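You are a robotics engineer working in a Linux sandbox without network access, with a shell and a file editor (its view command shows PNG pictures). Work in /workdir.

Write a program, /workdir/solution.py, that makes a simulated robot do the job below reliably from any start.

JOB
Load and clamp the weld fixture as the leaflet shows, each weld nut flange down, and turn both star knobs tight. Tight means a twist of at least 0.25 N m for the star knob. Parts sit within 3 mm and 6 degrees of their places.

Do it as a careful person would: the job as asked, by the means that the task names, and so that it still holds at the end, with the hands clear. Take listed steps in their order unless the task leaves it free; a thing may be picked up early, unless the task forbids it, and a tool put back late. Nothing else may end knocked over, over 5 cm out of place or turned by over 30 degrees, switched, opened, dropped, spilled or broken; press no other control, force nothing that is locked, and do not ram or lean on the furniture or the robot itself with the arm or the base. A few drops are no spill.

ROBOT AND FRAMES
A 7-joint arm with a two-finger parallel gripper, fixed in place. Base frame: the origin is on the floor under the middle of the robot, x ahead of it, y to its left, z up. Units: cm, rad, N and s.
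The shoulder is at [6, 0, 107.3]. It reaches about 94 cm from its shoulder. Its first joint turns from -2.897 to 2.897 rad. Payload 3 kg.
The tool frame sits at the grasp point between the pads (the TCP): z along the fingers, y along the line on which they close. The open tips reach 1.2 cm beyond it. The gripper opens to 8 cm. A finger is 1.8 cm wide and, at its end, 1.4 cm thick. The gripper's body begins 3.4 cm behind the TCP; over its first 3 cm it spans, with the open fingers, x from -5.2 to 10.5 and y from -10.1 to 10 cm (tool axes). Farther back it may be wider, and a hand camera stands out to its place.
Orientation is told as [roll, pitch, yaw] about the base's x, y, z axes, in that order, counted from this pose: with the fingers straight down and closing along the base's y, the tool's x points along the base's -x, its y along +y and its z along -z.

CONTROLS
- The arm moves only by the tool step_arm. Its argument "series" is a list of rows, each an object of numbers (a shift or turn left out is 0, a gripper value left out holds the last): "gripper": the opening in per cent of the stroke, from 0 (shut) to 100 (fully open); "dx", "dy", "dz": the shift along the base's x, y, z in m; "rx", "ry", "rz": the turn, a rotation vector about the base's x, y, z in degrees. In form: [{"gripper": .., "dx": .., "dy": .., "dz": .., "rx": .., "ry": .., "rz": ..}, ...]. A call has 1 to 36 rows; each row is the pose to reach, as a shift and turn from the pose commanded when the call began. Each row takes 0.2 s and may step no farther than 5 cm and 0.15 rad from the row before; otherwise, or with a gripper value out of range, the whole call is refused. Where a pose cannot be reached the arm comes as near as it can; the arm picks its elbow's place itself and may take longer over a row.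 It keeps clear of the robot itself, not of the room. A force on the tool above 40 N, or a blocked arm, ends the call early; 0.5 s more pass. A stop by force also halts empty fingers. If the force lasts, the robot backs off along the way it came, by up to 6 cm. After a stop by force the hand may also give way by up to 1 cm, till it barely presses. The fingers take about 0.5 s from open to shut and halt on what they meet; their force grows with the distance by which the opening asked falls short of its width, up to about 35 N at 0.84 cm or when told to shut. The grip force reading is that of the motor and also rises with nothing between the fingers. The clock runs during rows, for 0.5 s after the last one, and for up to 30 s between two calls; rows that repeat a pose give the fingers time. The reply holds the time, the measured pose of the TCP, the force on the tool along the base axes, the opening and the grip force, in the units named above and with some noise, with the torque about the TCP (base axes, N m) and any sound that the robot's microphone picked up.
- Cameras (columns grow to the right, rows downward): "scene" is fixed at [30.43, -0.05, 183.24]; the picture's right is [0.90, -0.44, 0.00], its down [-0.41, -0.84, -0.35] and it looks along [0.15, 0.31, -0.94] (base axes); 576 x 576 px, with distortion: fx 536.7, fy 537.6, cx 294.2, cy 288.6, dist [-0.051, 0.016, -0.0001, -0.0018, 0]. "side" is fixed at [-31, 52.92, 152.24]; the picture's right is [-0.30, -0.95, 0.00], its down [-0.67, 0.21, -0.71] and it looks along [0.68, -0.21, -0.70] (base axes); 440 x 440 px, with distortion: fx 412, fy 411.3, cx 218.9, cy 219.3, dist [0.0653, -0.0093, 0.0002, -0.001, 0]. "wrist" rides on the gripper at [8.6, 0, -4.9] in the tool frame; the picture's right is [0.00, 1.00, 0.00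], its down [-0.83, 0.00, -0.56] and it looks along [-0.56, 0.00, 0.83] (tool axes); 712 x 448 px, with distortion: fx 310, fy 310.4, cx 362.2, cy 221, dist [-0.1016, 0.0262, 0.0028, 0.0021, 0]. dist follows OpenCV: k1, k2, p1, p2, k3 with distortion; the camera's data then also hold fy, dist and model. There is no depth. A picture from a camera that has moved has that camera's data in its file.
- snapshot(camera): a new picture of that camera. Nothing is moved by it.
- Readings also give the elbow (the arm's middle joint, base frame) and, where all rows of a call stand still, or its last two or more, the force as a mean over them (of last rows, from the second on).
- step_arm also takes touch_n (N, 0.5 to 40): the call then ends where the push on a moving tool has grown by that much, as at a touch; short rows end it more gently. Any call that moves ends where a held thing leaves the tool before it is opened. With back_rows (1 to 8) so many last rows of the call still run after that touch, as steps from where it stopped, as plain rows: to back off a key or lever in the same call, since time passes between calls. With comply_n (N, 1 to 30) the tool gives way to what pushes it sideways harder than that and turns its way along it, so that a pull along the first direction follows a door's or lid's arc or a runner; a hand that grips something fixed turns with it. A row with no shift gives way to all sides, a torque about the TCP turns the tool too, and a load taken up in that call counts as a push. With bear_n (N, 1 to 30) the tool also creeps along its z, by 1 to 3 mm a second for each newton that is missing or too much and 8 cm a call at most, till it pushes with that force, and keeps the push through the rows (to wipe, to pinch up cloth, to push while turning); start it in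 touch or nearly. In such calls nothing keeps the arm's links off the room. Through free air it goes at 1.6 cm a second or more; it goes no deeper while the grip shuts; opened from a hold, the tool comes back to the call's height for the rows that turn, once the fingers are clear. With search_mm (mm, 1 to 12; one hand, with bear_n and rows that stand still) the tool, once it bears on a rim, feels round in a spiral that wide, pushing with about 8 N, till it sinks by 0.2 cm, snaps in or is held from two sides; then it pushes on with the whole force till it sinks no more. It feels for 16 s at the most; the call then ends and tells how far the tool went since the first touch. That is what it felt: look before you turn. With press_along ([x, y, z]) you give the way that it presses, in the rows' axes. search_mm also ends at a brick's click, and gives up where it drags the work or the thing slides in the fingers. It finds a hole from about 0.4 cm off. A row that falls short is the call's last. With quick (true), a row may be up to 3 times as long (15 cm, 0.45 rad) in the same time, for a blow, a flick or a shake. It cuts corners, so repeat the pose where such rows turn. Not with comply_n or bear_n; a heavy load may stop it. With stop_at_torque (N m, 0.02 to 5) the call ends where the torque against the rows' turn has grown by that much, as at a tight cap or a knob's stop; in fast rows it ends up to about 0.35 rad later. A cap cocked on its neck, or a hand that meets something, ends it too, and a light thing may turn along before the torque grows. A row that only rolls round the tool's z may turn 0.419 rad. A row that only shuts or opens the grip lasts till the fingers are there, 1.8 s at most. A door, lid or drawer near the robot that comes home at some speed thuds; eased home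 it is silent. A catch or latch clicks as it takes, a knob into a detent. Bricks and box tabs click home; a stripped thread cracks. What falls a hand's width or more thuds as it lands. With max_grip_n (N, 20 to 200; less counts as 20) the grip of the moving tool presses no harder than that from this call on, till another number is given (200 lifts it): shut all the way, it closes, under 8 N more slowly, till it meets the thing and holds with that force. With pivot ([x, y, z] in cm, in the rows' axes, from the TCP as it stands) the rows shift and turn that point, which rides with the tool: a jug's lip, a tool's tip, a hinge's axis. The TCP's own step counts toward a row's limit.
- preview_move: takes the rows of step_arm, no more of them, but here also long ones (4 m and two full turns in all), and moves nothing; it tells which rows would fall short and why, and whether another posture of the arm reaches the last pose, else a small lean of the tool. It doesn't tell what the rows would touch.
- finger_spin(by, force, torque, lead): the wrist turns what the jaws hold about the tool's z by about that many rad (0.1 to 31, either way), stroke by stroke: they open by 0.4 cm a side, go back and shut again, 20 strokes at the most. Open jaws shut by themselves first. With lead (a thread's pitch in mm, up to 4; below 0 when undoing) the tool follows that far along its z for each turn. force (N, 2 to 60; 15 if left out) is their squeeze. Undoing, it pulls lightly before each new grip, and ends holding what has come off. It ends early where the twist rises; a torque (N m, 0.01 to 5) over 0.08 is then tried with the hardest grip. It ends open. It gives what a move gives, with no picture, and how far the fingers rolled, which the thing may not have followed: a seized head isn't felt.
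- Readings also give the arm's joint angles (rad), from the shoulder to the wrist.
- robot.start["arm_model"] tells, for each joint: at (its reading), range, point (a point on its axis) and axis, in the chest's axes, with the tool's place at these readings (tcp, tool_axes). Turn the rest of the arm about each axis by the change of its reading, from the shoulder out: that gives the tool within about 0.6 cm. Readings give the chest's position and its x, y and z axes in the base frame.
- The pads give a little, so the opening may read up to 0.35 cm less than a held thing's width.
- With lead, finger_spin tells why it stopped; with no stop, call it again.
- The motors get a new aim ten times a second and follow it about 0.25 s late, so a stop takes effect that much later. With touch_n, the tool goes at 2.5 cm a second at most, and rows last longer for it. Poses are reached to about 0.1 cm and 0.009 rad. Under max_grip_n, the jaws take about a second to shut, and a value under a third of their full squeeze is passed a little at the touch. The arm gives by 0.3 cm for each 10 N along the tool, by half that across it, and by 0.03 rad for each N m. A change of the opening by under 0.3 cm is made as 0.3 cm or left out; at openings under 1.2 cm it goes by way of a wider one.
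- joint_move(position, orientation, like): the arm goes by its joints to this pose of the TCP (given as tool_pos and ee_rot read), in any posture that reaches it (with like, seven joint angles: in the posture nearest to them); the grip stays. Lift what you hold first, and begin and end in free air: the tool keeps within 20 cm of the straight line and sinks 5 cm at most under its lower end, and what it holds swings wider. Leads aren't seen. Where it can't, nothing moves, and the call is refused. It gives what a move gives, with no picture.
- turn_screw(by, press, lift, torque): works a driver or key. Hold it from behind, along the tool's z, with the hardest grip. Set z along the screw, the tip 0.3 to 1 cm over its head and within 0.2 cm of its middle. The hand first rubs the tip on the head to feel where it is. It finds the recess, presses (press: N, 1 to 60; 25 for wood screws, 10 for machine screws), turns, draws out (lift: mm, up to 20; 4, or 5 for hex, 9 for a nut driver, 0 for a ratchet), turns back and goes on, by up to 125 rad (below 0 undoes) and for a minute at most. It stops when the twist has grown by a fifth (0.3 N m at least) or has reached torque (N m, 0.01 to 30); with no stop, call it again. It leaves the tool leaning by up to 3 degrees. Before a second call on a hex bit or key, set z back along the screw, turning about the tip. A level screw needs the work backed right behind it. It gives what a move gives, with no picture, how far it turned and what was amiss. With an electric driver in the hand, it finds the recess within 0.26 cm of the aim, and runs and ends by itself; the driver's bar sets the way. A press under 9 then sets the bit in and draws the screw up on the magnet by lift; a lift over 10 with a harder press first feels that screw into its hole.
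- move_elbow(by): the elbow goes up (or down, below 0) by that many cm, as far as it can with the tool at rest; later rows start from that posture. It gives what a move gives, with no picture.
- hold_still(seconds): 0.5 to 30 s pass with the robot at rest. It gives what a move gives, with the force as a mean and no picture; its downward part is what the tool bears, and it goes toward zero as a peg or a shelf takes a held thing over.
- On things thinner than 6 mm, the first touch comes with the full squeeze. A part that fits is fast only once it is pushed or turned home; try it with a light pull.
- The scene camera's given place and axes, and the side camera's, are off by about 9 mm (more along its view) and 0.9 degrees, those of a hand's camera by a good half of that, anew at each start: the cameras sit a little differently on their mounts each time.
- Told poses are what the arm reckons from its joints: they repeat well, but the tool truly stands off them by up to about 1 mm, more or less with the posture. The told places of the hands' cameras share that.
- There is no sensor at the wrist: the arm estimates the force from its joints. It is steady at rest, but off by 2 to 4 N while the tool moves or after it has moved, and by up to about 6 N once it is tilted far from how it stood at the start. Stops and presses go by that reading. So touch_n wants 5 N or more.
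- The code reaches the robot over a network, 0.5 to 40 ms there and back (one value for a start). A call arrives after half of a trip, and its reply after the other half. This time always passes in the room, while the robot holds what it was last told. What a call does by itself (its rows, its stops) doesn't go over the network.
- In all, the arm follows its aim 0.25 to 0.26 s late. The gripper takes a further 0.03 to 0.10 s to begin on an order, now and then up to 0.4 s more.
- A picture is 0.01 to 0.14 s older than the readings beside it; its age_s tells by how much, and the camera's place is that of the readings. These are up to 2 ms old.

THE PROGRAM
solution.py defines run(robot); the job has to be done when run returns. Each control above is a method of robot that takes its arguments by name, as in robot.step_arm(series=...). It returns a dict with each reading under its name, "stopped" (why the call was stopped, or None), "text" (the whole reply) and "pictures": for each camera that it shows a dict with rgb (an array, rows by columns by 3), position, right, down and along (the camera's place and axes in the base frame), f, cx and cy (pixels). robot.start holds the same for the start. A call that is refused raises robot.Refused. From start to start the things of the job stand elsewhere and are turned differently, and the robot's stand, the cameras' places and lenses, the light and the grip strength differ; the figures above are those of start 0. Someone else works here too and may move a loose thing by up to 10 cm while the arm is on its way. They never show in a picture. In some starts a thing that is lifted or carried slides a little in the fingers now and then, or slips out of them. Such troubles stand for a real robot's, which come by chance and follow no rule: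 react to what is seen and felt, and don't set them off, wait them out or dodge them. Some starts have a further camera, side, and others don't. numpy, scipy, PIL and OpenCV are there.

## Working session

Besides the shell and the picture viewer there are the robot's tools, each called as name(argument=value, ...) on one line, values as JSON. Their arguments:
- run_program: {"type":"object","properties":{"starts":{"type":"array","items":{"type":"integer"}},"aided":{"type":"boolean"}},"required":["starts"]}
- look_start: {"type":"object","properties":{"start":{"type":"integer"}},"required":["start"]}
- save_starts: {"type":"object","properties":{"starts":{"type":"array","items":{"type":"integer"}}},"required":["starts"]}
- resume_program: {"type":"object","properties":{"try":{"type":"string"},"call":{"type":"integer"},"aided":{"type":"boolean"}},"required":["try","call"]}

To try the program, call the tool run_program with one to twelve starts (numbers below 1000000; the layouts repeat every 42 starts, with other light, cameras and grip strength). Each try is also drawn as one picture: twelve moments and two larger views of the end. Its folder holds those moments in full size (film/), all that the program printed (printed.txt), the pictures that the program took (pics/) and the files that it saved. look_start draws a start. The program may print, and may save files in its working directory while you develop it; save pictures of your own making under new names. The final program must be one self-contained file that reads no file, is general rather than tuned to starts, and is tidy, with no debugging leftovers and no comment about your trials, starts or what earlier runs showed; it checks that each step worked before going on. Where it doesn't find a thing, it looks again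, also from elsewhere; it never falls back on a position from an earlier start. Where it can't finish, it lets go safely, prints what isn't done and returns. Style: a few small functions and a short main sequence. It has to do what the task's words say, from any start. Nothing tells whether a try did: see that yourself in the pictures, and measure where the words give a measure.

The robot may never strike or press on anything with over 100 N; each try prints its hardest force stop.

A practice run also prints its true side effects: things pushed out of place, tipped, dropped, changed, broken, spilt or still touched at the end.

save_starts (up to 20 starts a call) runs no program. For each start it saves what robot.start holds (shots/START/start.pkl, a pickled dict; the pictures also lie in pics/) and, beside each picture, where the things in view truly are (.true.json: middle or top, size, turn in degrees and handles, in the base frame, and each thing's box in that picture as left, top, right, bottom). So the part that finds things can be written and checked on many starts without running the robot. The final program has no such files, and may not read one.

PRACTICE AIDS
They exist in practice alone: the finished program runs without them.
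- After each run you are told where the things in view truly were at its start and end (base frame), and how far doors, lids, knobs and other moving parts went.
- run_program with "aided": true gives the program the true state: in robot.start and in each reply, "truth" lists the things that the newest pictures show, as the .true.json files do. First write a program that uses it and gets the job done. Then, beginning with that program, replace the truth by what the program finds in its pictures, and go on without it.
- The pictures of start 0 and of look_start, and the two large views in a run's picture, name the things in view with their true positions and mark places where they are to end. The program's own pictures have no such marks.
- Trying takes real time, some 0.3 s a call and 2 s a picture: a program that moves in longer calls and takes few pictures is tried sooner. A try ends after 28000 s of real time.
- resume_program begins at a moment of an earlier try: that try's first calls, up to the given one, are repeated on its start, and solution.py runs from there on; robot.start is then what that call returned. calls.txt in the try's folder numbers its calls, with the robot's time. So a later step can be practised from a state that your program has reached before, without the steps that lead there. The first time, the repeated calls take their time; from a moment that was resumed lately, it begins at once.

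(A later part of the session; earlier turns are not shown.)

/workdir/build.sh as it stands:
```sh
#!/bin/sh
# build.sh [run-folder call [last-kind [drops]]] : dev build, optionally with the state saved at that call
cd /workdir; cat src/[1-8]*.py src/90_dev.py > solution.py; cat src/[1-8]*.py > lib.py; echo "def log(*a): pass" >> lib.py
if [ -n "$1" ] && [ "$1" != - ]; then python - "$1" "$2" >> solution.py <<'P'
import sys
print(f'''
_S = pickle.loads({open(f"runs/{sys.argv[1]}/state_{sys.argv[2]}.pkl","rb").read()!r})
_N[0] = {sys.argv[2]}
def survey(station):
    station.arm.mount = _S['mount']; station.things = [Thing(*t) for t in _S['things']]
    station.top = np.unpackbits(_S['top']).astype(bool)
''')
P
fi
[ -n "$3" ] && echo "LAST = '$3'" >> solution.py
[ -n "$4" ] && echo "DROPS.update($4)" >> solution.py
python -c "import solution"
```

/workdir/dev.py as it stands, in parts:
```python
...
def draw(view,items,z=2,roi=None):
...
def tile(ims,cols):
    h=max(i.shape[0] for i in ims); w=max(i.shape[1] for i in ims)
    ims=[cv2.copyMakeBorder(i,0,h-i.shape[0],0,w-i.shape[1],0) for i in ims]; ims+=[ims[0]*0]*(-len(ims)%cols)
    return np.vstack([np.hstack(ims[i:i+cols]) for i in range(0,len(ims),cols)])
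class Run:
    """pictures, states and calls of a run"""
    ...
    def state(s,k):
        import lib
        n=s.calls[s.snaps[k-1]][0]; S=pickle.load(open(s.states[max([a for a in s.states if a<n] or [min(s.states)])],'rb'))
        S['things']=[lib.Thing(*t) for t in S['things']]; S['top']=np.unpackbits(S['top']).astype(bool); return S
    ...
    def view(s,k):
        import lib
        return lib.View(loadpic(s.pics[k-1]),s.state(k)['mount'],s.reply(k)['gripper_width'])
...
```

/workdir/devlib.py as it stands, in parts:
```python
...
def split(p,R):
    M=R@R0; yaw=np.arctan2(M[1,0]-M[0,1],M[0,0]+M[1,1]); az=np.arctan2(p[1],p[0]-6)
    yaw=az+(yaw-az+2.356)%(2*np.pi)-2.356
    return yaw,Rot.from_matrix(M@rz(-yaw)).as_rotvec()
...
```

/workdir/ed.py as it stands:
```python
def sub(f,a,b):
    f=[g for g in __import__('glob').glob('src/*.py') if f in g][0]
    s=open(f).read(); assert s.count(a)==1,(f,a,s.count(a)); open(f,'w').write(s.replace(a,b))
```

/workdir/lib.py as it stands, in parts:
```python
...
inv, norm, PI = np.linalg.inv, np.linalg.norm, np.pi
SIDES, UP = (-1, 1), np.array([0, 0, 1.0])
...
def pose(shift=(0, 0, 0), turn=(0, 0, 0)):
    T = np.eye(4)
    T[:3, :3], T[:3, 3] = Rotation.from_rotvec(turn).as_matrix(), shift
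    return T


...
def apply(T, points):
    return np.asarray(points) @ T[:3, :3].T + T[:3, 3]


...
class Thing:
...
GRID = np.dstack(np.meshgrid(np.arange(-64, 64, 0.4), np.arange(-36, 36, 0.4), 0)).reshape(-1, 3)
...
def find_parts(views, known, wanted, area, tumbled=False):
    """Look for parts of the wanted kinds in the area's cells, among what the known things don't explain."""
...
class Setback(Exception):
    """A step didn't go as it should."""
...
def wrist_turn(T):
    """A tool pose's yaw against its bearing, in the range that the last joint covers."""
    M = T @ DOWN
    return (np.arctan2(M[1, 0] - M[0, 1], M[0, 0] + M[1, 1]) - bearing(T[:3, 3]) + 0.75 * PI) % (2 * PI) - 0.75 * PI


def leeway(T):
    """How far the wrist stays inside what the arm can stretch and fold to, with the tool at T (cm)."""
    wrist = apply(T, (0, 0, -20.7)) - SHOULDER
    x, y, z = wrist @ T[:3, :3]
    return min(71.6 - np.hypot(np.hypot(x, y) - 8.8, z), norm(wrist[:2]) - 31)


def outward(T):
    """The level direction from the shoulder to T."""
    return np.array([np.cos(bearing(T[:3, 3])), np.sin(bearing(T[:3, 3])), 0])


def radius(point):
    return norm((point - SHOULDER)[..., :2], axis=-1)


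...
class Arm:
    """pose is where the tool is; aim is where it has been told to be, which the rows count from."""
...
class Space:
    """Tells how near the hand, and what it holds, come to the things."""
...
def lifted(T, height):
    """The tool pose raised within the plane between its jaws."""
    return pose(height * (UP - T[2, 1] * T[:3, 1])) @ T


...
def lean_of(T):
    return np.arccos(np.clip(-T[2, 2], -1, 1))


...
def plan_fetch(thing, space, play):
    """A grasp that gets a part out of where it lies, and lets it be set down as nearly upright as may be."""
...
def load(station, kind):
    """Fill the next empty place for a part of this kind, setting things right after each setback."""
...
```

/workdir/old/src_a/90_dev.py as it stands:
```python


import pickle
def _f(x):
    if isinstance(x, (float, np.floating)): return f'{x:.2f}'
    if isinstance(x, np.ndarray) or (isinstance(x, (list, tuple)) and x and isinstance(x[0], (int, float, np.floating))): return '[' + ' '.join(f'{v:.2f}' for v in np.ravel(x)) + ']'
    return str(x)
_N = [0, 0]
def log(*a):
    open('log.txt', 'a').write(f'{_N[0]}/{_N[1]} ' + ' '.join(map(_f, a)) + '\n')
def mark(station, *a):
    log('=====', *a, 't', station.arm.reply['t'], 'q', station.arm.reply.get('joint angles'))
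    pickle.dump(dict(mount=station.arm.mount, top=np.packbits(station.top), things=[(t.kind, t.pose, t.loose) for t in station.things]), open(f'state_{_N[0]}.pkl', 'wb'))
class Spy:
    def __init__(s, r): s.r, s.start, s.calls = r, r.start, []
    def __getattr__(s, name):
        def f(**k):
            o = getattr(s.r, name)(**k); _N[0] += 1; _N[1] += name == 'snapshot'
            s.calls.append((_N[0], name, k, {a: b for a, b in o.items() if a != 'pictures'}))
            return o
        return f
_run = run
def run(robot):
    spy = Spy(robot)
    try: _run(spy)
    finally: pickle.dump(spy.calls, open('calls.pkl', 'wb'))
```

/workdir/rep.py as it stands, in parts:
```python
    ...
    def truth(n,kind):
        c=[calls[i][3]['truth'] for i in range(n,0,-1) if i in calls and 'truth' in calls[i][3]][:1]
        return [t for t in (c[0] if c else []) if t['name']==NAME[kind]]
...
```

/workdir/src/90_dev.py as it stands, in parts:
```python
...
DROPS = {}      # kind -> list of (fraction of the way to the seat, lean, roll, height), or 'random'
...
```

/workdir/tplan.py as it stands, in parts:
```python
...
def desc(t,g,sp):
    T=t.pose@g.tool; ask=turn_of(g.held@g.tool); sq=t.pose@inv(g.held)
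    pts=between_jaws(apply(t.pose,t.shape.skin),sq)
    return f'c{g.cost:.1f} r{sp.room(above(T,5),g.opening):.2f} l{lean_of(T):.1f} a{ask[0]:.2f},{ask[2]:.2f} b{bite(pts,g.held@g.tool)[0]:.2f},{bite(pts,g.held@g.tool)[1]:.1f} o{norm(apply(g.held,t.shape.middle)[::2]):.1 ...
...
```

run_program(starts=[82,56,73,62,74,83,52,67], aided=true)

```text
start 82: the program ran to its end; ended at 1114 s after 498 calls; force stops 0; side effects: none; picture: runs/029_start82/film.png
truly, at the start (base frame, cm): backing block middle [70.7, 38.8, 76.0], turned -159.0 degrees; hinge pillar middle [29.6, 17.0, 74.9], turned -84.0 degrees; door stay bracket middle [31.9, -4.3, 75.9], turned -151.0 degrees; pilot pin middle [49.7, 24.5, 76.5], turned -101.0 degrees; hinge doubler middle [41.4, 28.7, 74.7], turned -78.0 degrees; angle cleat middle [57.5, -14.4, 75.2], turned -17.0 degrees; clamp strap middle [44.8, -29.4, 74.6], turned 28.0 degrees; pilot pin middle [63.6, 32.9, 76.5], turned 127.0 degrees; hinge doubler middle [36.9, 56.7, 74.7], turned -133.0 degrees; angle cleat middle [62.7, -20.8, 75.2], turned 140.0 degrees; clamp strap middle [49.4, -16.1, 74.6], turned 175.0 degrees; weld nut middle [38.4, -1.7, 74.5], turned 152.0 degrees; weld nut middle [62.1, 24.8, 74.5], turned 61.0 degrees; weld nut middle [37.1, 36.9, 74.5], turned -14.0 degrees; weld nut middle [35.4, 49.9, 74.5], turned 103.0 degrees; star knob middle [31.9, -22.9, 75.0], turned -113.0 degrees
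truly, at the end (base frame, cm): backing block middle [51.4, 5.0, 77.4], turned 90.0 degrees; hinge pillar middle [51.4, 5.0, 77.2], turned -90.0 degrees; door stay bracket middle [51.4, 4.9, 79.0], turned -90.0 degrees; pilot pin middle [51.5, 15.3, 78.3], turned -98.0 degrees; hinge doubler middle [51.4, 10.9, 77.8], turned -90.0 degrees; angle cleat middle [47.5, 10.8, 77.7], turned -90.0 degrees; clamp strap middle [54.5, -7.7, 78.8], turned -90.0 degrees; pilot pin middle [51.5, -5.3, 78.3], turned 115.0 degrees; hinge doubler middle [51.4, -0.8, 77.8], turned 90.0 degrees; angle cleat middle [47.6, -0.8, 77.7], turned -90.0 degrees; clamp strap middle [54.4, 17.8, 78.8], turned -89.0 degrees; weld nut middle [51.5, 12.3, 78.9], turned 150.0 degrees; weld nut middle [51.4, -2.3, 78.9], turned 89.0 degrees; weld nut middle [51.5, 9.4, 78.9], turned -30.0 degrees; weld nut middle [51.5, 0.8, 78.9], turned 30.0 degrees; star knob middle [55.7, 17.8, 80.4], turned 20.0 degrees
nut: the nut didn't come up
The fixture is loaded and both knobs are tight.

start 56: the program ran to its end; ended at 1742 s after 646 calls; force stops 0; side effects: none; picture: runs/029_start56/film.png
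truly, at the start (base frame, cm): backing block middle [40.4, 28.7, 76.0], turned 112.0 degrees; hinge pillar middle [40.3, -8.1, 74.9], turned -92.0 degrees; door stay bracket middle [54.9, -30.9, 75.9], turned 86.0 degrees; pilot pin middle [48.1, 13.1, 76.5], turned -105.0 degrees; hinge doubler middle [60.8, 27.0, 74.7], turned 47.0 degrees; angle cleat middle [46.5, -57.1, 75.2], turned 113.0 degrees; clamp strap middle [41.4, -49.3, 74.6], turned -115.0 degrees; pilot pin middle [63.9, -10.4, 76.5], turned 18.0 degrees; hinge doubler middle [50.1, 27.6, 74.7], turned -22.0 degrees; angle cleat middle [34.3, -37.8, 75.2], turned -68.0 degrees; clamp strap middle [46.7, -35.5, 74.6], turned -174.0 degrees; weld nut middle [65.9, 11.1, 74.5], turned 90.0 degrees; weld nut middle [30.7, -9.1, 74.5], turned -43.0 degrees; weld nut middle [60.3, 11.8, 74.5], turned -23.0 degrees; weld nut middle [36.5, 18.4, 74.5], turned -24.0 degrees; star knob middle [29.8, -29.4, 75.0], turned -150.0 degrees
truly, at the end (base frame, cm): backing block middle [51.5, -10.0, 77.4], turned 90.0 degrees; hinge pillar middle [51.4, -9.9, 77.2], turned -90.0 degrees; door stay bracket middle [51.4, -9.9, 79.0], turned -90.0 degrees; pilot pin middle [51.5, 0.3, 78.3], turned -99.0 degrees; hinge doubler middle [51.5, -15.7, 77.8], turned 90.0 degrees; angle cleat middle [47.6, -15.8, 77.7], turned -90.0 degrees; clamp strap middle [54.6, -22.8, 78.8], turned -90.0 degrees; pilot pin middle [51.5, -20.3, 78.3], turned 19.0 degrees; hinge doubler middle [51.5, -4.1, 77.8], turned -90.0 degrees; angle cleat middle [47.5, -4.3, 77.7], turned -90.0 degrees; clamp strap middle [54.4, 2.7, 78.8], turned -90.0 degrees; weld nut middle [51.5, -17.2, 78.9], turned 30.0 degrees; weld nut middle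 [51.6, -14.3, 78.9], turned -30.0 degrees; weld nut middle [51.6, -5.7, 78.9], turned -90.0 degrees; weld nut middle [51.5, -2.7, 78.9], turned -30.0 degrees; star knob middle [55.7, 2.8, 80.4], turned -54.0 degrees
pillar: a move stopped in row 5: the held thing left the tool
pillar: a move stopped in row 5: the held thing left the tool
pillar: the pillar is out of the hand's reach
pillar: the pillar is out of the hand's reach
pillar: the pillar is out of the hand's reach
pillar: the pillar is out of the hand's reach
pillar: the pillar is out of the hand's reach
pillar: the pillar is out of the hand's reach
pillar: the pillar is out of the hand's reach
pillar: the pillar is out of the hand's reach
pillar: the pillar is out of the hand's reach
pillar: the pillar is out of the hand's reach
pillar: the pillar is out of the hand's reach
pillar: the pillar is out of the hand's reach
strap: the strap didn't come up
The fixture is loaded and both knobs are tight.

start 73: the program ran to its end; ended at 1007 s after 449 calls; force stops 1, the hardest at 40 N; side effects: none; picture: runs/029_start73/film.png
truly, at the start (base frame, cm): backing block middle [41.8, 29.6, 76.0], turned 98.0 degrees; hinge pillar middle [35.3, 1.1, 74.9], turned 85.0 degrees; door stay bracket middle [40.6, -28.5, 75.9], turned -158.0 degrees; pilot pin middle [55.0, 22.6, 76.5], turned 137.0 degrees; hinge doubler middle [44.1, 23.2, 74.7], turned 8.0 degrees; angle cleat middle [62.5, -40.4, 75.2], turned 56.0 degrees; clamp strap middle [52.3, -31.5, 74.6], turned -114.0 degrees; pilot pin middle [60.9, 5.9, 76.5], turned 173.0 degrees; hinge doubler middle [32.1, 34.2, 74.7], turned -19.0 degrees; angle cleat middle [70.1, -26.9, 75.2], turned 176.0 degrees; clamp strap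 middle [56.6, -14.2, 74.6], turned -116.0 degrees; weld nut middle [41.4, 45.7, 74.5], turned 153.0 degrees; weld nut middle [60.2, 44.1, 74.5], turned 17.0 degrees; weld nut middle [35.2, 25.4, 74.5], turned -29.0 degrees; weld nut middle [41.7, 37.9, 74.5], turned -158.0 degrees; star knob middle [59.0, -22.2, 75.0], turned 32.0 degrees
truly, at the end (base frame, cm): backing block middle [51.5, 5.1, 77.4], turned 90.0 degrees; hinge pillar middle [51.5, 5.0, 77.2], turned 90.0 degrees; door stay bracket middle [51.4, 5.1, 79.0], turned -90.0 degrees; pilot pin middle [51.5, 15.3, 78.3], turned 109.0 degrees; hinge doubler middle [51.4, -0.7, 77.8], turned -90.0 degrees; angle cleat middle [47.5, -0.8, 77.7], turned -90.0 degrees; clamp strap middle [54.5, 17.7, 78.8], turned -90.0 degrees; pilot pin middle [51.5, -5.3, 78.3], turned 160.0 degrees; hinge doubler middle [51.5, 10.9, 77.8], turned -90.0 degrees; angle cleat middle [47.6, 10.8, 77.7], turned -90.0 degrees; clamp strap middle [54.5, -7.8, 78.8], turned -90.0 degrees; weld nut middle [51.5, -2.3, 78.9], turned 90.0 degrees; weld nut middle [51.5, 0.7, 78.9], turned -30.0 degrees; weld nut middle [51.5, 12.4, 78.9], turned -90.0 degrees; weld nut middle [51.5, 9.3, 78.9], turned 150.0 degrees; star knob middle [55.7, 17.8, 80.4], turned -40.0 degrees
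block: the block slipped out
The fixture is loaded and both knobs are tight.

start 62: the program ran to its end; ended at 1014 s after 450 calls; force stops 0; side effects: none; picture: runs/029_start62/film.png
truly, at the start (base frame, cm): backing block middle [26.1, 65.2, 76.0], turned 53.0 degrees; hinge pillar middle [34.1, 43.5, 74.9], turned -43.0 degrees; door stay bracket middle [70.0, 28.3, 75.9], turned 178.0 degrees; pilot pin middle [21.1, 42.5, 76.5], turned 94.0 degrees; hinge doubler middle [34.8, 76.7, 74.7], turned -138.0 degrees; angle cleat middle [57.2, 31.3, 75.2], turned -31.0 degrees; clamp strap middle [61.0, 52.4, 74.6], turned 48.0 degrees; pilot pin middle [14.8, 79.6, 76.5], turned -138.0 degrees; hinge doubler middle [2.6, 63.1, 74.7], turned -46.0 degrees; angle cleat middle [68.0, 1.9, 75.2], turned 125.0 degrees; clamp strap middle [55.5, 19.1, 74.6], turned 37.0 degrees; weld nut middle [16.0, 67.9, 74.5], turned 78.0 degrees; weld nut middle [22.5, 74.6, 74.5], turned 95.0 degrees; weld nut middle [26.7, 40.3, 74.5], turned 33.0 degrees; weld nut middle [24.1, 58.4, 74.5], turned 26.0 degrees; star knob middle [39.1, 26.5, 75.0], turned -57.0 degrees
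truly, at the end (base frame, cm): backing block middle [47.0, 47.1, 77.4], turned -45.0 degrees; hinge pillar middle [47.0, 47.0, 77.2], turned -45.0 degrees; door stay bracket middle [46.9, 47.1, 79.0], turned -45.0 degrees; pilot pin middle [39.8, 54.3, 78.3], turned 126.0 degrees; hinge doubler middle [51.1, 43.0, 77.8], turned 135.0 degrees; angle cleat middle [48.3, 40.2, 77.7], turned -45.0 degrees; clamp strap middle [58.2, 40.2, 78.8], turned -45.0 degrees; pilot pin middle [54.3, 39.7, 78.3], turned -157.0 degrees; hinge doubler middle [42.9, 51.1, 77.8], turned -45.0 degrees; angle cleat middle [40.2, 48.4, 77.7], turned -45.0 degrees; clamp strap middle [40.1, 58.3, 78.8], turned -45.0 degrees; weld nut middle [52.2, 41.9, 78.9], turned 16.0 degrees; weld nut middle [50.0, 44.0, 78.9], turned 74.0 degrees; weld nut middle [43.9, 50.1, 78.9], turned 15.0 degrees; weld nut middle [41.8, 52.2, 78.9], turned 15.0 degrees; star knob middle [40.9, 59.0, 80.4], turned 12.0 degrees
pillar: the pillar is not where it was
The fixture is loaded and both knobs are tight.

start 74: the program ran to its end; ended at 928 s after 436 calls; force stops 0; side effects: none; picture: runs/029_start74/film.png
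truly, at the start (base frame, cm): backing block middle [17.3, 59.4, 76.0], turned 57.0 degrees; hinge pillar middle [38.5, 26.3, 74.9], turned -46.0 degrees; door stay bracket middle [62.8, 1.4, 75.9], turned -164.0 degrees; pilot pin middle [63.1, 39.9, 76.5], turned -43.0 degrees; hinge doubler middle [23.1, 53.3, 74.7], turned 39.0 degrees; angle cleat middle [64.6, 25.0, 75.2], turned -125.0 degrees; clamp strap middle [50.7, 5.0, 74.6], turned 27.0 degrees; pilot pin middle [50.3, 55.8, 76.5], turned -154.0 degrees; hinge doubler middle [7.7, 55.3, 74.7], turned -126.0 degrees; angle cleat middle [87.1, 29.7, 75.2], turned 161.0 degrees; clamp strap middle [81.8, 5.8, 74.6], turned 115.0 degrees; weld nut middle [33.3, 52.1, 74.5], turned -86.0 degrees; weld nut middle [20.9, 43.2, 74.5], turned -81.0 degrees; weld nut middle [26.9, 70.8, 74.5], turned -157.0 degrees; weld nut middle [10.8, 64.9, 74.5], turned -27.0 degrees; star knob middle [60.5, 14.5, 75.0], turned -145.0 degrees
truly, at the end (base frame, cm): backing block middle [50.5, 36.4, 77.4], turned -45.0 degrees; hinge pillar middle [50.6, 36.4, 77.2], turned -45.0 degrees; door stay bracket middle [50.6, 36.4, 79.0], turned -45.0 degrees; pilot pin middle [57.8, 29.1, 78.3], turned 27.0 degrees; hinge doubler middle [46.5, 40.6, 77.8], turned -45.0 degrees; angle cleat middle [43.7, 37.7, 77.7], turned -45.0 degrees; clamp strap middle [43.6, 47.5, 78.8], turned -45.0 degrees; pilot pin middle [43.3, 43.7, 78.3], turned -98.0 degrees; hinge doubler middle [54.7, 32.4, 77.8], turned 135.0 degrees; angle cleat middle [51.9, 29.5, 77.7], turned -45.0 degrees; clamp strap middle [61.7, 29.4, 78.8], turned -45.0 degrees; weld nut middle [45.3, 41.6, 78.9], turned -45.0 degrees; weld nut middle [47.5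, 39.4, 78.9], turned -104.0 degrees; weld nut middle [53.7, 33.4, 78.9], turned -165.0 degrees; weld nut middle [55.8, 31.2, 78.9], turned -105.0 degrees; star knob middle [62.6, 30.3, 80.4], turned -137.0 degrees
The fixture is loaded and both knobs are tight.

start 83: the program ran to its end; ended at 950 s after 467 calls; force stops 0; side effects: none; picture: runs/029_start83/film.png
truly, at the start (base frame, cm): backing block middle [48.3, 54.8, 76.0], turned -52.0 degrees; hinge pillar middle [36.2, 31.2, 74.9], turned -48.0 degrees; door stay bracket middle [65.2, 7.8, 75.9], turned -68.0 degrees; pilot pin middle [17.3, 69.5, 76.5], turned 160.0 degrees; hinge doubler middle [14.5, 49.8, 74.7], turned 9.0 degrees; angle cleat middle [63.0, 19.3, 75.2], turned 127.0 degrees; clamp strap middle [55.6, 19.5, 74.6], turned 47.0 degrees; pilot pin middle [31.0, 25.4, 76.5], turned 67.0 degrees; hinge doubler middle [-0.2, 72.3, 74.7], turned -89.0 degrees; angle cleat middle [71.3, 33.7, 75.2], turned 117.0 degrees; clamp strap middle [61.7, 30.0, 74.6], turned 44.0 degrees; weld nut middle [0.2, 61.4, 74.5], turned -55.0 degrees; weld nut middle [18.0, 57.1, 74.5], turned 169.0 degrees; weld nut middle [37.1, 81.5, 74.5], turned 76.0 degrees; weld nut middle [18.1, 78.4, 74.5], turned -42.0 degrees; star knob middle [54.5, 3.7, 75.0], turned -21.0 degrees
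truly, at the end (base frame, cm): backing block middle [43.5, 43.4, 77.4], turned -45.0 degrees; hinge pillar middle [43.4, 43.5, 77.2], turned -45.0 degrees; door stay bracket middle [43.5, 43.3, 79.0], turned -45.0 degrees; pilot pin middle [50.7, 36.2, 78.3], turned 130.0 degrees; hinge doubler middle [39.3, 47.6, 77.8], turned -45.0 degrees; angle cleat middle [44.8, 36.5, 77.7], turned -45.0 degrees; clamp strap middle [54.7, 36.5, 78.8], turned -45.0 degrees; pilot pin middle [36.2, 50.8, 78.3], turned 84.0 degrees; hinge doubler middle [47.6, 39.3, 77.8], turned 135.0 degrees; angle cleat middle [36.6, 44.8, 77.7], turned -45.0 degrees; clamp strap middle [36.6, 54.8, 78.8], turned -45.0 degrees; weld nut middle [46.6, 40.4, 78.9], turned -104.0 degrees; weld nut middle [38.3, 48.6, 78.9], turned 135.0 degrees; weld nut middle [48.7, 38.3, 78.9], turned 15.0 degrees; weld nut middle [40.4, 46.5, 78.9], turned -105.0 degrees; star knob middle [55.5, 37.4, 80.4], turned -82.0 degrees
knob: the knob is not held square
knob: a move stopped in row 1: the held thing left the tool
The fixture is loaded and both knobs are tight.

start 52: the program ran to its end; ended at 1229 s after 529 calls; force stops 0; side effects: none; picture: runs/029_start52/film.png
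truly, at the start (base frame, cm): backing block middle [58.2, 24.7, 76.0], turned -51.0 degrees; hinge pillar middle [46.5, -8.1, 74.9], turned 90.0 degrees; door stay bracket middle [77.3, -47.4, 75.9], turned -130.0 degrees; pilot pin middle [65.6, 6.9, 76.5], turned 145.0 degrees; hinge doubler middle [50.5, 36.6, 74.7], turned -134.0 degrees; angle cleat middle [46.3, -27.8, 75.2], turned -176.0 degrees; clamp strap middle [69.0, -31.2, 74.6], turned -32.0 degrees; pilot pin middle [74.2, -18.0, 76.5], turned -64.0 degrees; hinge doubler middle [53.3, 16.8, 74.7], turned -107.0 degrees; angle cleat middle [50.0, -52.2, 75.2], turned -146.0 degrees; clamp strap middle [52.9, -38.9, 74.6], turned -70.0 degrees; weld nut middle [71.4, -6.1, 74.5], turned -94.0 degrees; weld nut middle [43.4, 12.2, 74.5], turned 164.0 degrees; weld nut middle [38.2, 0.1, 74.5], turned -148.0 degrees; weld nut middle [72.4, 21.6, 74.5], turned -130.0 degrees; star knob middle [38.6, -13.7, 75.0], turned 173.0 degrees
truly, at the end (base frame, cm): backing block middle [61.5, -10.0, 77.4], turned -90.0 degrees; hinge pillar middle [61.5, -9.9, 77.2], turned 90.0 degrees; door stay bracket middle [61.5, -9.9, 79.0], turned -90.0 degrees; pilot pin middle [61.5, 0.3, 78.3], turned 150.0 degrees; hinge doubler middle [61.6, -15.8, 77.8], turned 90.0 degrees; angle cleat middle [57.6, -15.7, 77.7], turned -90.0 degrees; clamp strap middle [64.5, 2.8, 78.8], turned -90.0 degrees; pilot pin middle [61.5, -20.3, 78.3], turned 139.0 degrees; hinge doubler middle [61.5, -4.1, 77.8], turned -90.0 degrees; angle cleat middle [57.6, -4.2, 77.7], turned -90.0 degrees; clamp strap middle [64.4, -22.8, 78.8], turned -89.0 degrees; weld nut middle [61.5, -17.3, 78.9], turned -89.0 degrees; weld nut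 middle [61.5, -2.7, 78.9], turned 150.0 degrees; weld nut middle [61.5, -5.7, 78.9], turned -150.0 degrees; weld nut middle [61.5, -14.3, 78.9], turned 150.0 degrees; star knob middle [65.7, 2.8, 80.4], turned -114.0 degrees
pin: the pin didn't come up
cleat: a move stopped in row 10: the held thing left the tool
cleat: the cleat is not where it was
The fixture is loaded and both knobs are tight.

start 67: the program ran to its end; ended at 978 s after 453 calls; force stops 0; side effects: none; picture: runs/029_start67/film.png
truly, at the start (base frame, cm): backing block middle [34.1, 81.7, 76.0], turned -106.0 degrees; hinge pillar middle [39.2, 35.8, 74.9], turned -40.0 degrees; door stay bracket middle [71.2, 7.8, 75.9], turned 9.0 degrees; pilot pin middle [49.6, 67.1, 76.5], turned -136.0 degrees; hinge doubler middle [12.5, 54.1, 74.7], turned 161.0 degrees; angle cleat middle [87.0, 30.5, 75.2], turned 25.0 degrees; clamp strap middle [71.0, 16.4, 74.6], turned -144.0 degrees; pilot pin middle [23.3, 66.3, 76.5], turned 117.0 degrees; hinge doubler middle [20.7, 75.6, 74.7], turned 47.0 degrees; angle cleat middle [59.4, 17.9, 75.2], turned 27.0 degrees; clamp strap middle [57.3, 24.6, 74.6], turned 120.0 degrees; weld nut middle [32.4, 53.2, 74.5], turned -66.0 degrees; weld nut middle [41.6, 74.2, 74.5], turned -126.0 degrees; weld nut middle [34.9, 61.9, 74.5], turned 101.0 degrees; weld nut middle [23.2, 58.8, 74.5], turned -14.0 degrees; star knob middle [26.9, 33.5, 75.0], turned 146.0 degrees
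truly, at the end (base frame, cm): backing block middle [50.6, 43.4, 77.4], turned -45.0 degrees; hinge pillar middle [50.6, 43.4, 77.2], turned -45.0 degrees; door stay bracket middle [50.6, 43.4, 79.0], turned -45.0 degrees; pilot pin middle [43.3, 50.7, 78.3], turned 169.0 degrees; hinge doubler middle [46.4, 47.6, 77.8], turned 135.0 degrees; angle cleat middle [51.9, 36.7, 77.7], turned -45.0 degrees; clamp strap middle [61.7, 36.6, 78.8], turned -45.0 degrees; pilot pin middle [57.8, 36.2, 78.3], turned 101.0 degrees; hinge doubler middle [54.6, 39.3, 77.8], turned -45.0 degrees; angle cleat middle [43.7, 44.8, 77.7], turned -45.0 degrees; clamp strap middle [43.6, 54.7, 78.8], turned -45.0 degrees; weld nut middle [45.3, 48.6, 78.9], turned -45.0 degrees; weld nut middle [55.7, 38.3, 78.9], turned -165.0 degrees; weld nut middle [47.5, 46.5, 78.9], turned 15.0 degrees; weld nut middle [53.5, 40.4, 78.9], turned -45.0 degrees; star knob middle [44.5, 55.5, 80.4], turned 68.0 degrees
The fixture is loaded and both knobs are tight.
```

```bash
cd /workdir && python rep.py 029 | cut -c1-520; sed -n '/===== pillar/,/===== doubler/p' runs/029_start56/log.txt | grep -v "review\|gone" | cut -c1-130 | (head -14; echo ...; tail -12); grep -B5 -A4 "block slipped" runs/029_start73/log.txt | cut -c1-160;  grep -B3 -A4 "held square" runs/029_start83/log.txt | cut -c1-160
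```

```text
## runs/029_start52 528/95 The fixture is loaded and both knobs are tight.

 44/15 pin: [16]! the pin didn't come up @8,13,9; [19]saw pin 0.55 @12,13,0.9 t101 m0; [19]fetch up-0.2 c3.5; [20]refit 0.1 s0.48; [23]saw pin 0.61 @21,1,0.9 t103 m0; [23]fetch up-0.2 c2.1;
 220/58 bracket: [64]inhand 0.28 slid [0.02, 0.03, 0.27, -0.73, 0.64];
 249/65 cleat: [66]! a move stopped in row @2,-8,10; [69]saw cleat 0.81 @3,-11,1.7 t90 m0;
 280/72 cleat: [72]fetch up-0.0 c0.6; [73]refit 0.7 s0.02; [73]! the cleat is not where it was @4,-11,8; [76]saw cleat 0.80 @13,-15,1.7 t90 m0; [76]fetch up-0.0 c0.2;
## runs/029_start56 645/131 The fixture is loaded and both knobs are tight.

 69/21 pillar: [22]! a move stopped in row @-14,-10,8; [26]! a move stopped in row @-1,-1,10; [29](no 0.06); [29]saw pillar 0.67 @3,-9,2.5 t33 m0; [29]! the pillar is out of the hand's reach @3,-2,16; [32](no 0.06); [32](no 0.10); [32](no 0.12); [32]saw pillar 0.82 @-1,-9,2.5 t35 m0; [32]! the pillar is out of the hand's reach @-0,-8,18; [35](no 0.06); [35](no 0.12); [35](no 0.13); [35](no 0.08); [35]saw pillar 0.82 @-1,-9,2.5 t33 m0; [35]! the pillar is out of the hand's reach @-0,-8,19; [38](no 0.06); [38](no 0.1
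 402/111 strap: [113]inhand 0.25 slid [-0.05, 0.03, 0.41, 0.39, 0.82];
 415/114 strap: [115]! the strap didn't come up @39,-10,7; [118]saw strap 0.91 @38,-9,0.6 t179 m0; [118]fetch up-1.0 c1.3;
 551/128 knob: [130]stroke 1 1.01;
## runs/029_start62 449/79 The fixture is loaded and both knobs are tight.

 67/21 pillar: [22]refit 4.1 s0.89; [22]! the pillar is not where it was @-7,-12,7;
 243/66 strap: [66]fetch up1.0 c1.5;
## runs/029_start67 452/75 The fixture is loaded and both knobs are tight.

 218/56 cleat: [56]fetch up1.0 c1.6;
 363/72 knob: [74]inhand 0.49 slid [0.02, 0.02, 0.11, -1.2, 0.68];
## runs/029_start73 448/77 The fixture is loaded and both knobs are tight.

 54/18 block: [20]! the block slipped out @-0,0,8; [23]saw block 0.87 @0,0,3.4 t2 m0;
 101/30 doubler: [32]inhand 0.3 slid [0.17, 0.01, 0.03, 0.21, 0.46];
 180/49 nut: [51]inhand 0.12 slid [0.05, 0.01, 0.51, 0.66, 0.87];
## runs/029_start74 435/71 The fixture is loaded and both knobs are tight.

 48/15 pin: [17]inhand 0.42 slid [-0.06, 0.03, 0.07, -0.75, 0.51];
 199/52 cleat: [52]fetch up1.0 c2.1;
## runs/029_start82 497/87 The fixture is loaded and both knobs are tight.

 41/15 pin: [17]inhand 0.62 slid [-0.12, 0.01, -0.06, -0.77, 0.84];
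 123/35 doubler: [37]inhand 0.32 slid [-0.41, -0.04, 0.37, -1.81, 0.52];
 136/38 nut: [39]! the nut didn't come up @-20,11,6; [42]saw nut 0.78 @-17,12,0.5 t179 m0;
 187/51 nut: [51]fetch up-1.0 c2.5; [55]saw nut 0.64 @-33,-10,0.9 t103 m0; [55]fetch up-0.2 c1.7; [61]inhand 0.24 slid [-0.07, -0.01, 0.27, -0.91, 0.74];
 232/62 bracket: [68]inhand 0.31 slid [0.17, 0.02, 0.03, -0.34, 0.66];
 289/75 strap: [77]inhand 0.49 slid [-0.28, -0.01, 0.3, -0.53, 0.82];
## runs/029_start83 466/79 The fixture is loaded and both knobs are tight.

 105/30 nut: [32]inhand 0.35 slid [-0.01, 0.01, 0.37, -0.1, 0.81];
 141/39 nut: [39]fetch up1.0 c1.9;
 197/52 cleat: [54]inhand 0.5 slid [-0.43, 0.01, 0.37, 1.25, 0.74];
 235/61 knob: [62]! the knob is not held square @19,-21,7; [65]saw knob 0.90 @19,-21,1.0 t0 m0 WRONG e16.68 t0;
 339/68 knob: [69]! a move stopped in row @36,-20,8; [72]saw knob 0.69 @36,-23,1.8 t89 m0; [72]fetch up0.0 c0.4;
69/21 ===== pillar t 152.80 q [-0.25 0.24 0.02 2.51 -0.01 0.39 -1.78]
69/21 fetch pillar [-1.84 -11.24 0.04] 1.00 0.44 [-0.01 -0.02 -1.00] 0.70
72/22 refit [-0.00 -0.02 -0.00] [0.36 -0.22 0.12] 0.76 lean 0.02
75/22 grip 3.61 3.56 21.90
77/22 SETBACK a move stopped in row 5: the held thing left the tool 195.80 [-13.95 -10.24 8.05] 0.00 stopped in row 5: the held th
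87/25 seed steel [-9.52 -12.44 0.60] pillar 0.88 [39.30 -1.65 74.95] 0.67
90/26 refit [-0.02 -0.06 0.05] [0.40 -0.07 -0.11] 0.79 lean 0.01
93/26 grip 3.61 3.56 22.20
96/26 SETBACK a move stopped in row 5: the held thing left the tool 238.90 [-0.88 -1.25 9.84] 0.00 stopped in row 5: the held thin
108/29 seed steel [-19.47 -6.30 0.60] pillar 0.06 [52.35 16.22 74.96] 0.16
108/29 seed steel [2.80 -8.80 0.60] pillar 0.67 [44.16 -5.36 76.45] 32.99
108/29 SETBACK the pillar is out of the hand's reach 255.30 [3.47 -2.44 16.05] 8.01 None
118/32 seed steel [-18.60 -5.66 0.60] pillar 0.06 [56.25 10.51 74.95] 0.09
118/32 seed steel [-18.12 -7.79 0.60] pillar 0.10 [46.20 -5.60 74.93] 0.13
...
209/66 grip 3.74 3.56 21.60
212/66 set down [-24.00 -5.60 3.44] [0.56 0.00 -0.83] -1.34 [0.00 -0.01 -0.02] 
220/69 seed steel [-34.38 -12.44 0.60] pillar 0.87 [39.35 24.42 74.94] 0.29
220/69 seed brass [-28.87 -16.47 0.60] nut 0.83 [35.11 18.78 74.46] 0.02
222/70 refit [-0.02 -0.05 0.05] [-0.03 -0.06 0.01] 0.84 lean 0.01
225/70 grip 3.61 3.56 22.10
228/71 inhand [-0.02 0.03 0.01] 0.61 [-0.02 0.03 0.02] 0.08 0.61 [0.01 0.00 0.80]
228/71 fixture [0.03 0.05 -0.05] room 0.31
229/71 insert [-0.07 0.04 1.69] 3.61 stopped in row 20: the force on the tool changed by as much as was ask
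230/71 search [-0.06 -0.17 0.02] 3.61 853.00 stopped in row 3: it sank and bears again, or is held from t
233/72 check [0.01 -0.15 0.13] [-0.92 0.10 -0.02] 0.71
233/72 ===== doubler t 854.80 q [0.15 0.25 -0.33 2.51 0.21 0.40 -1.93]
57/19 refit [0.01 0.07 -0.03] [-0.00 0.18 -1.00] 0.76 lean 0.00
60/19 grip 3.00 2.96 34.60
63/20 inhand [-0.01 -0.00 0.01] 0.75 [0.01 -0.00 0.01] 0.48 0.77 [-0.00 0.00 0.72]
63/20 fixture [-0.01 0.01 -0.02] room 0.73
64/20 insert [-0.09 0.05 3.57] 0.00 stopped in row 15: the held thing left the tool; the commanded pose is
64/20 SETBACK the block slipped out 136.80 [-0.09 0.04 7.67] 0.00 stopped in row 15: the held thing left the tool; the commanded pose is now the measured one
72/23 seed copper [0.08 0.16 1.80] block 0.87 [51.42 4.96 77.37] 1.88
72/23 review [51.52 4.99 74.00] missing []
72/23 ===== pillar t 149.90 q [-0.15 0.04 0.16 2.54 -0.11 0.58 -1.51]
72/23 fetch pillar [3.90 -16.21 0.06] 1.00 0.52 [0.39 -0.00 -0.92] 0.70
235/61 ===== knob t 432.80 q [0.84 0.51 -0.20 1.99 0.16 0.66 -0.24]
237/62 refit [-0.01 0.03 0.00] [-0.01 -0.01 0.28] 0.86 lean 0.00
240/62 grip 3.33 3.40 25.20
241/62 SETBACK the knob is not held square 441.40 [19.11 -21.12 6.91] 2.38 None
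250/65 seed red [19.28 -20.80 0.60] knob 0.90 [42.19 14.95 75.02] 0.02
250/65 review [42.12 14.98 74.00] missing []
252/66 refit [0.01 -0.04 0.03] [0.01 0.01 -0.38] 0.87 lean 0.00
255/66 grip 3.33 3.40 20.80
```

```bash
cd /workdir && python - <<'E'
from tfind import *
R=Run('029_start73')
for n,c,k,o in R.calls:
    s=o.get('stopped') or ''
    if 'passed its limit' in s: print(n,c,{a:b for a,b in k.items() if a!='series'},len(k.get('series',[])),o['tool_pos'],o['gripper_width'],s[:90]); print([l[:110] for l in R.log if abs(int(l.split('/')[0])-n)<3])
R=Run('029_start56')
print([l[:140] for l in R.log if 'fetch pillar' in l or ('stroke' in l and l.split()[0].endswith('/130'))])
S=R.state(32); views=[R.view(j) for j in (30,31,32)]
known=[t for t in S['things'] if t.kind!='pillar']; F=known[0].pose
u=[t for t in R.truth(32) if 'pillar' in t['name']][0]; print(u['centre'],u['tilt'])
area=S['top']&(norm((apply(F,GRID)-u['centre'])[:,:2],axis=1)<22)
f=find_parts(views,known,['pillar'],area,True); t=f[0]; print(t.middle,(inv(F)@t.pose).round(2))
pickle.dump((t.pose,[(k.kind,k.pose,k.loose) for k in known]),open('case_pillar.pkl','wb'))
cv2.imwrite('v/a.png',tile([draw(R.view(k),[(t.shape,t.pose)],1) for k in (30,31,32,66)],2))
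E
```

```text
112 step_arm {'bear_n': 10, 'search_mm': 4} 3 [51.41, 10.99, 78.81] 4.14 stopped in row 3: the force on the tool passed its limit at 40 N (the readings are from af
['110/32 inhand [0.07 0.01 0.04] 0.30 [0.17 0.01 0.03] 0.21 0.46 [-0.04 0.00 1.03]', '110/32 fixture [-0.02 0.02 -0.01] room 0.25', '111/32 insert [-0.06 0.03 1.14] 4.14 stopped in row 20: the force on the tool changed by as much as was ask', '112/32 search [-0.06 -0.05 0.03] 4.14 269.70 stopped in row 3: the force on the tool passed its limit at ']
['69/21 fetch pillar [-1.84 -11.24 0.04] 1.00 0.44 [-0.01 -0.02 -1.00] 0.70', '201/65 fetch pillar [-4.61 -6.89 1.61] 0.84 6.21 [0.54 0.40 -0.74] 0.25', '562/130 stroke 0 2.09 [-0.01 -0.01 0.65] [9.70 -8.80 6.00] [-0.25 -0.31 0.03] 3.30 ', '566/130 stroke 1 1.01 [0.27 0.11 0.19] [-1.50 0.30 0.00] [-0.14 -0.29 0.16] 3.32 stopped in row 10: the force on the tool changed by as much', '638/130 stroke 19 0.46 [-0.06 -0.00 -0.00] [-3.10 0.60 0.10] [-0.11 -0.07 -0.32] 3.30 stopped in row 5: the torque grew by the amount asked;', '642/130 stroke 20 0.16 [-0.10 0.00 -0.00] [-6.40 0.50 2.80] [0.04 -0.26 -0.27] 3.32 stopped in row 3: the torque grew by the amount asked; t']
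[44.1, -5.4, 76.4] 35
[44.15289781 -5.37679321 76.47619175] [[-1.   -0.02 -0.01 -4.58]
 [ 0.03 -0.83 -0.55 -6.89]
 [ 0.   -0.55  0.83  1.68]
 [ 0.    0.    0.    1.  ]]
```

View /workdir/v/a.png

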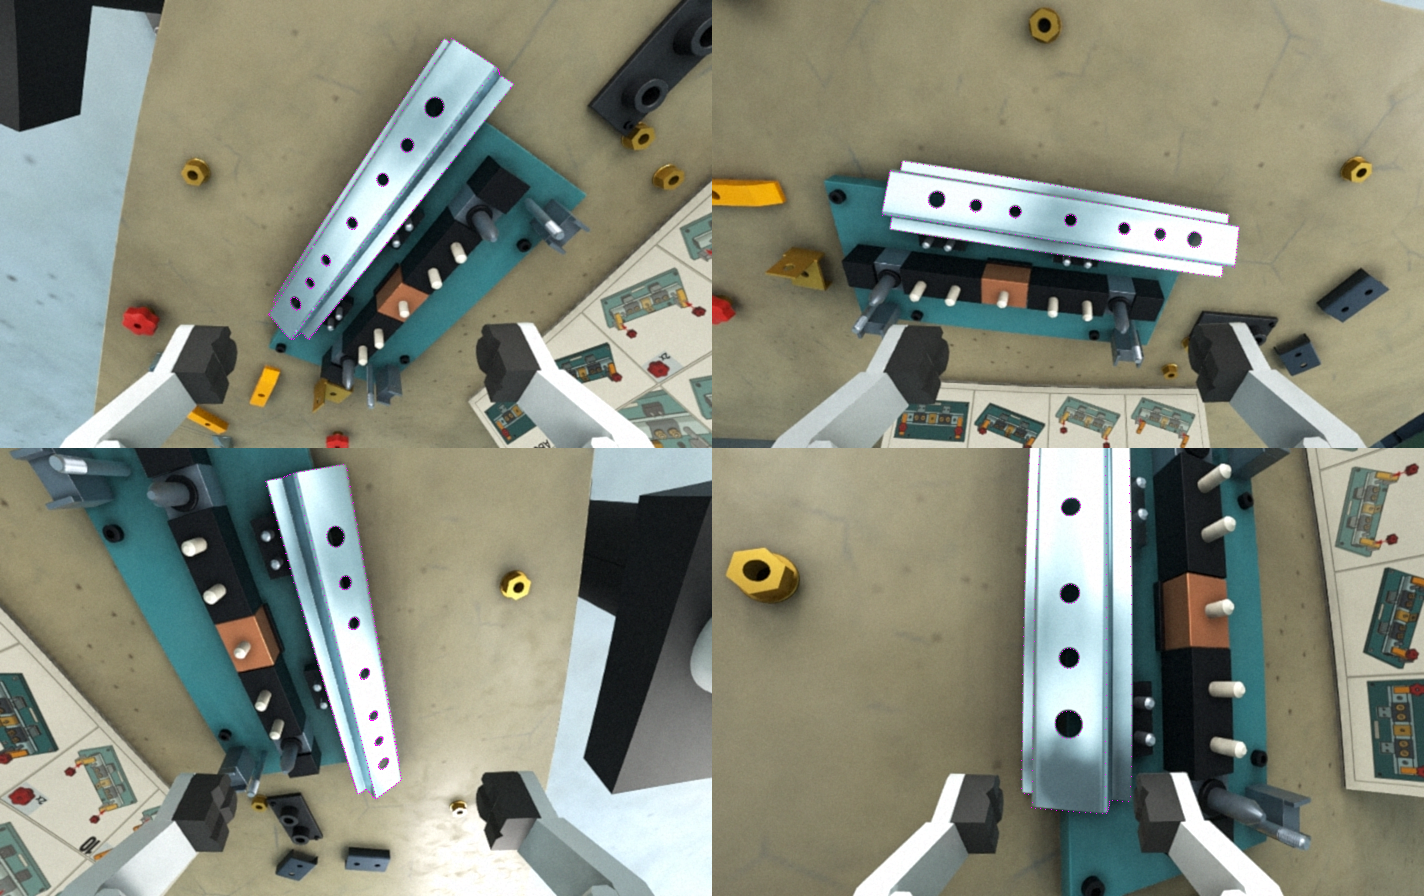

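```bash
cd /workdir && python - <<'E'
from ed import sub
sub('35','''def usable(T):
    """Whether the arm's joints allow a tool pose. The wrist would flip if the tool leant out past the forearm."""
    return (-1.9 < wrist_turn(T) < 3.5 and T[:3, 2] @ outward(T) < max(radius(T[:3, 3]) - 35, 5) / 80
            and leeway(T) > 0 and leeway(lifted(T, 5)) > 0)
''','''def strain(T):
    """How far the tool leans out past the forearm, which is apt to flip the wrist."""
    return max(T[:3, 2] @ outward(T) - max(radius(T[:3, 3]) - 35, 5) / 80, 0)


def usable(T, strained=0):
    """Whether the arm's joints allow a tool pose."""
    return -1.9 < wrist_turn(T) < 3.5 and strain(T) <= strained and leeway(T) > 0 and leeway(lifted(T, 5)) > 0
''')
sub('35','not usable(square @ askew):','not usable(square @ askew, 0.6):')
sub('35','''    cost = 0.6 * lean_of(square) + 4 * roll + swing + 0.3 * off_middle + 2.5 * max(0.7 - hold, 0) + 1.5 * (breadth < 0.7)
''','''    cost = (0.6 * lean_of(square) + 8 * strain(square @ askew) + 4 * roll + swing
            + 0.3 * off_middle + 2.5 * max(0.7 - hold, 0) + 1.5 * (breadth < 0.7))
''')
E
./build.sh; python - <<'E'
from tplan import *
T,K=pickle.load(open('case_pillar.pkl','rb')); t=Thing('pillar',T); sp=Space([Thing(*k) for k in K])
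for play in (.7,.7,.25):
    t0=time.time(); g=plan_fetch(t,sp,play); print(play,g and (desc(t,g,sp),strain(T@g.tool),wrist_turn(T@g.tool),leeway(T@g.tool),(T@g.tool)[2,:3].round(2)),round(time.time()-t0))
E
sed -n 100,112p runs/029_start56/calls.txt | cut -c1-100
```

```text
0.7 ('c5.5 r0.72 l0.4 a-0.19,-0.00 b0.48,1.0 o6.6', np.float64(0.23412866541969712), np.float64(1.941062898408993), np.float64(2.694857085953423), array([-0.19, -0.39, -0.9 ])) 13
0.7 None 4
0.25 None 4
100 247.0 s step_arm
101 247.8 s move_elbow
102 247.8 s snapshot
103 250.7 s step_arm
104 251.5 s move_elbow
105 251.5 s snapshot
106 254.4 s step_arm
107 255.3 s move_elbow
108 255.3 s snapshot
109 286.0 s step_arm
110 286.8 s move_elbow
111 291.3 s step_arm
112 291.3 s snapshot
```

```bash
cd /workdir && python - <<'E'
from ed import sub
sub('35','''    odds = np.exp(-8 * abs(axes[:, 2])) * (abs(axes[:, 2]) < 0.9)''','''    odds = np.exp(-4 * abs(axes[:, 2])) * (np.ptp(skin @ axes.T, axis=0) < 7.6) * (abs(axes[:, 2]) < 0.9) + 1e-9''')
sub('35','''np.cross(UP, y) / np.hypot(*y[:2]), pose''','''np.cross(UP, y) / np.hypot(*y[:2]), pose''')
E
./build.sh; python - <<'E'
from tplan import *
T,K=pickle.load(open('case_pillar.pkl','rb')); t=Thing('pillar',T); sp=Space([Thing(*k) for k in K])
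for play in (.7,.7):
    t0=time.time(); g=plan_fetch(t,sp,play); print(play,g and (desc(t,g,sp),strain(T@g.tool),wrist_turn(T@g.tool),leeway(T@g.tool),(T@g.tool)[2,:3].round(2)),round(time.time()-t0))
E
./build.sh 029_start56 69 pillar
```

```text
0.7 ('c3.3 r0.72 l0.7 a0.21,-0.01 b0.46,1.1 o2.5', np.float64(0.0822769336249912), np.float64(-1.122327977983903), np.float64(6.530626452613973), array([ 0.51,  0.41, -0.76])) 10
0.7 ('c4.0 r0.68 l0.7 a0.16,0.02 b0.34,1.1 o2.6', np.float64(0.14417001859836398), np.float64(-1.18326323168803), np.float64(5.13809486207284), array([ 0.5 ,  0.43, -0.75])) 8
```

resume_program(try="029_start56", call=108, aided=true)

```text
start 56: the program ran to its end; ended at 397 s after 43 calls; force stops 0; side effects: none; picture: runs/030_start56/film.png
truly, at the start (base frame, cm): backing block middle [40.4, 28.7, 76.0], turned 112.0 degrees; hinge pillar middle [40.3, -8.1, 74.9], turned -92.0 degrees; door stay bracket middle [54.9, -30.9, 75.9], turned 86.0 degrees; pilot pin middle [48.1, 13.1, 76.5], turned -105.0 degrees; hinge doubler middle [60.8, 27.0, 74.7], turned 47.0 degrees; angle cleat middle [46.5, -57.1, 75.2], turned 113.0 degrees; clamp strap middle [41.4, -49.3, 74.6], turned -115.0 degrees; pilot pin middle [63.9, -10.4, 76.5], turned 18.0 degrees; hinge doubler middle [50.1, 27.6, 74.7], turned -22.0 degrees; angle cleat middle [34.3, -37.8, 75.2], turned -68.0 degrees; clamp strap middle [46.7, -35.5, 74.6], turned -174.0 degrees; weld nut middle [65.9, 11.1, 74.5], turned 90.0 degrees; weld nut middle [30.7, -9.1, 74.5], turned -43.0 degrees; weld nut middle [60.3, 11.8, 74.5], turned -23.0 degrees; weld nut middle [36.5, 18.4, 74.5], turned -24.0 degrees; star knob middle [29.8, -29.4, 75.0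], turned -150.0 degrees
truly, at the end (base frame, cm): backing block middle [51.4, -10.0, 77.4], turned 90.0 degrees; hinge pillar middle [51.4, -10.1, 77.2], turned -90.0 degrees; door stay bracket middle [54.9, -30.9, 75.9], turned 86.0 degrees; pilot pin middle [51.5, 0.3, 78.3], turned -99.0 degrees; hinge doubler middle [60.8, 27.0, 74.7], turned 47.0 degrees; angle cleat middle [46.5, -57.1, 75.2], turned 113.0 degrees; clamp strap middle [41.4, -49.3, 74.6], turned -115.0 degrees; pilot pin middle [51.5, -20.3, 78.3], turned 19.0 degrees; hinge doubler middle [50.1, 27.6, 74.7], turned -22.0 degrees; angle cleat middle [34.3, -37.8, 75.2], turned -68.0 degrees; clamp strap middle [46.7, -35.5, 74.6], turned -174.0 degrees; weld nut middle [65.9, 11.1, 74.5], turned 90.0 degrees; weld nut middle [30.7, -9.1, 74.5], turned -43.0 degrees; weld nut middle [60.3, 11.8, 74.5], turned -23.0 degrees; weld nut middle [36.5, 18.4, 74.5], turned -24.0 degrees; star knob middle [29.8, -29.4, 75.0], turned -150.0 degrees
pillar: the pillar is not where it was
Stopped, because end of test. Not done: doubler, doubler, nut, nut, nut, nut, bracket, cleat, cleat, strap, strap, knob, knob.
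```

```bash
cd /workdir && cat >> src/90_dev.py <<'E'
_tighten = tighten
def tighten(station, target, stroke):
    if not DROPS.get('abort'): return _tighten(station, target, stroke)
    n, arm = [DROPS['abort'].pop(0)], station.arm
    def send(path, opening=None, **o):
        if 'stop_at_torque' in o:
            n[0] -= 1
            if n[0] < 0:
                del arm.send
                raise Setback('aborted for a test')
        return Arm.send(arm, path, opening, **o)
    arm.send = send
    return _tighten(station, target, stroke)
E
./build.sh - 0 knob "{**{k:[((0.8,1),0.1)] for k in PERIOD},'abort':[0,6]}"
```

```text
(no output)
```

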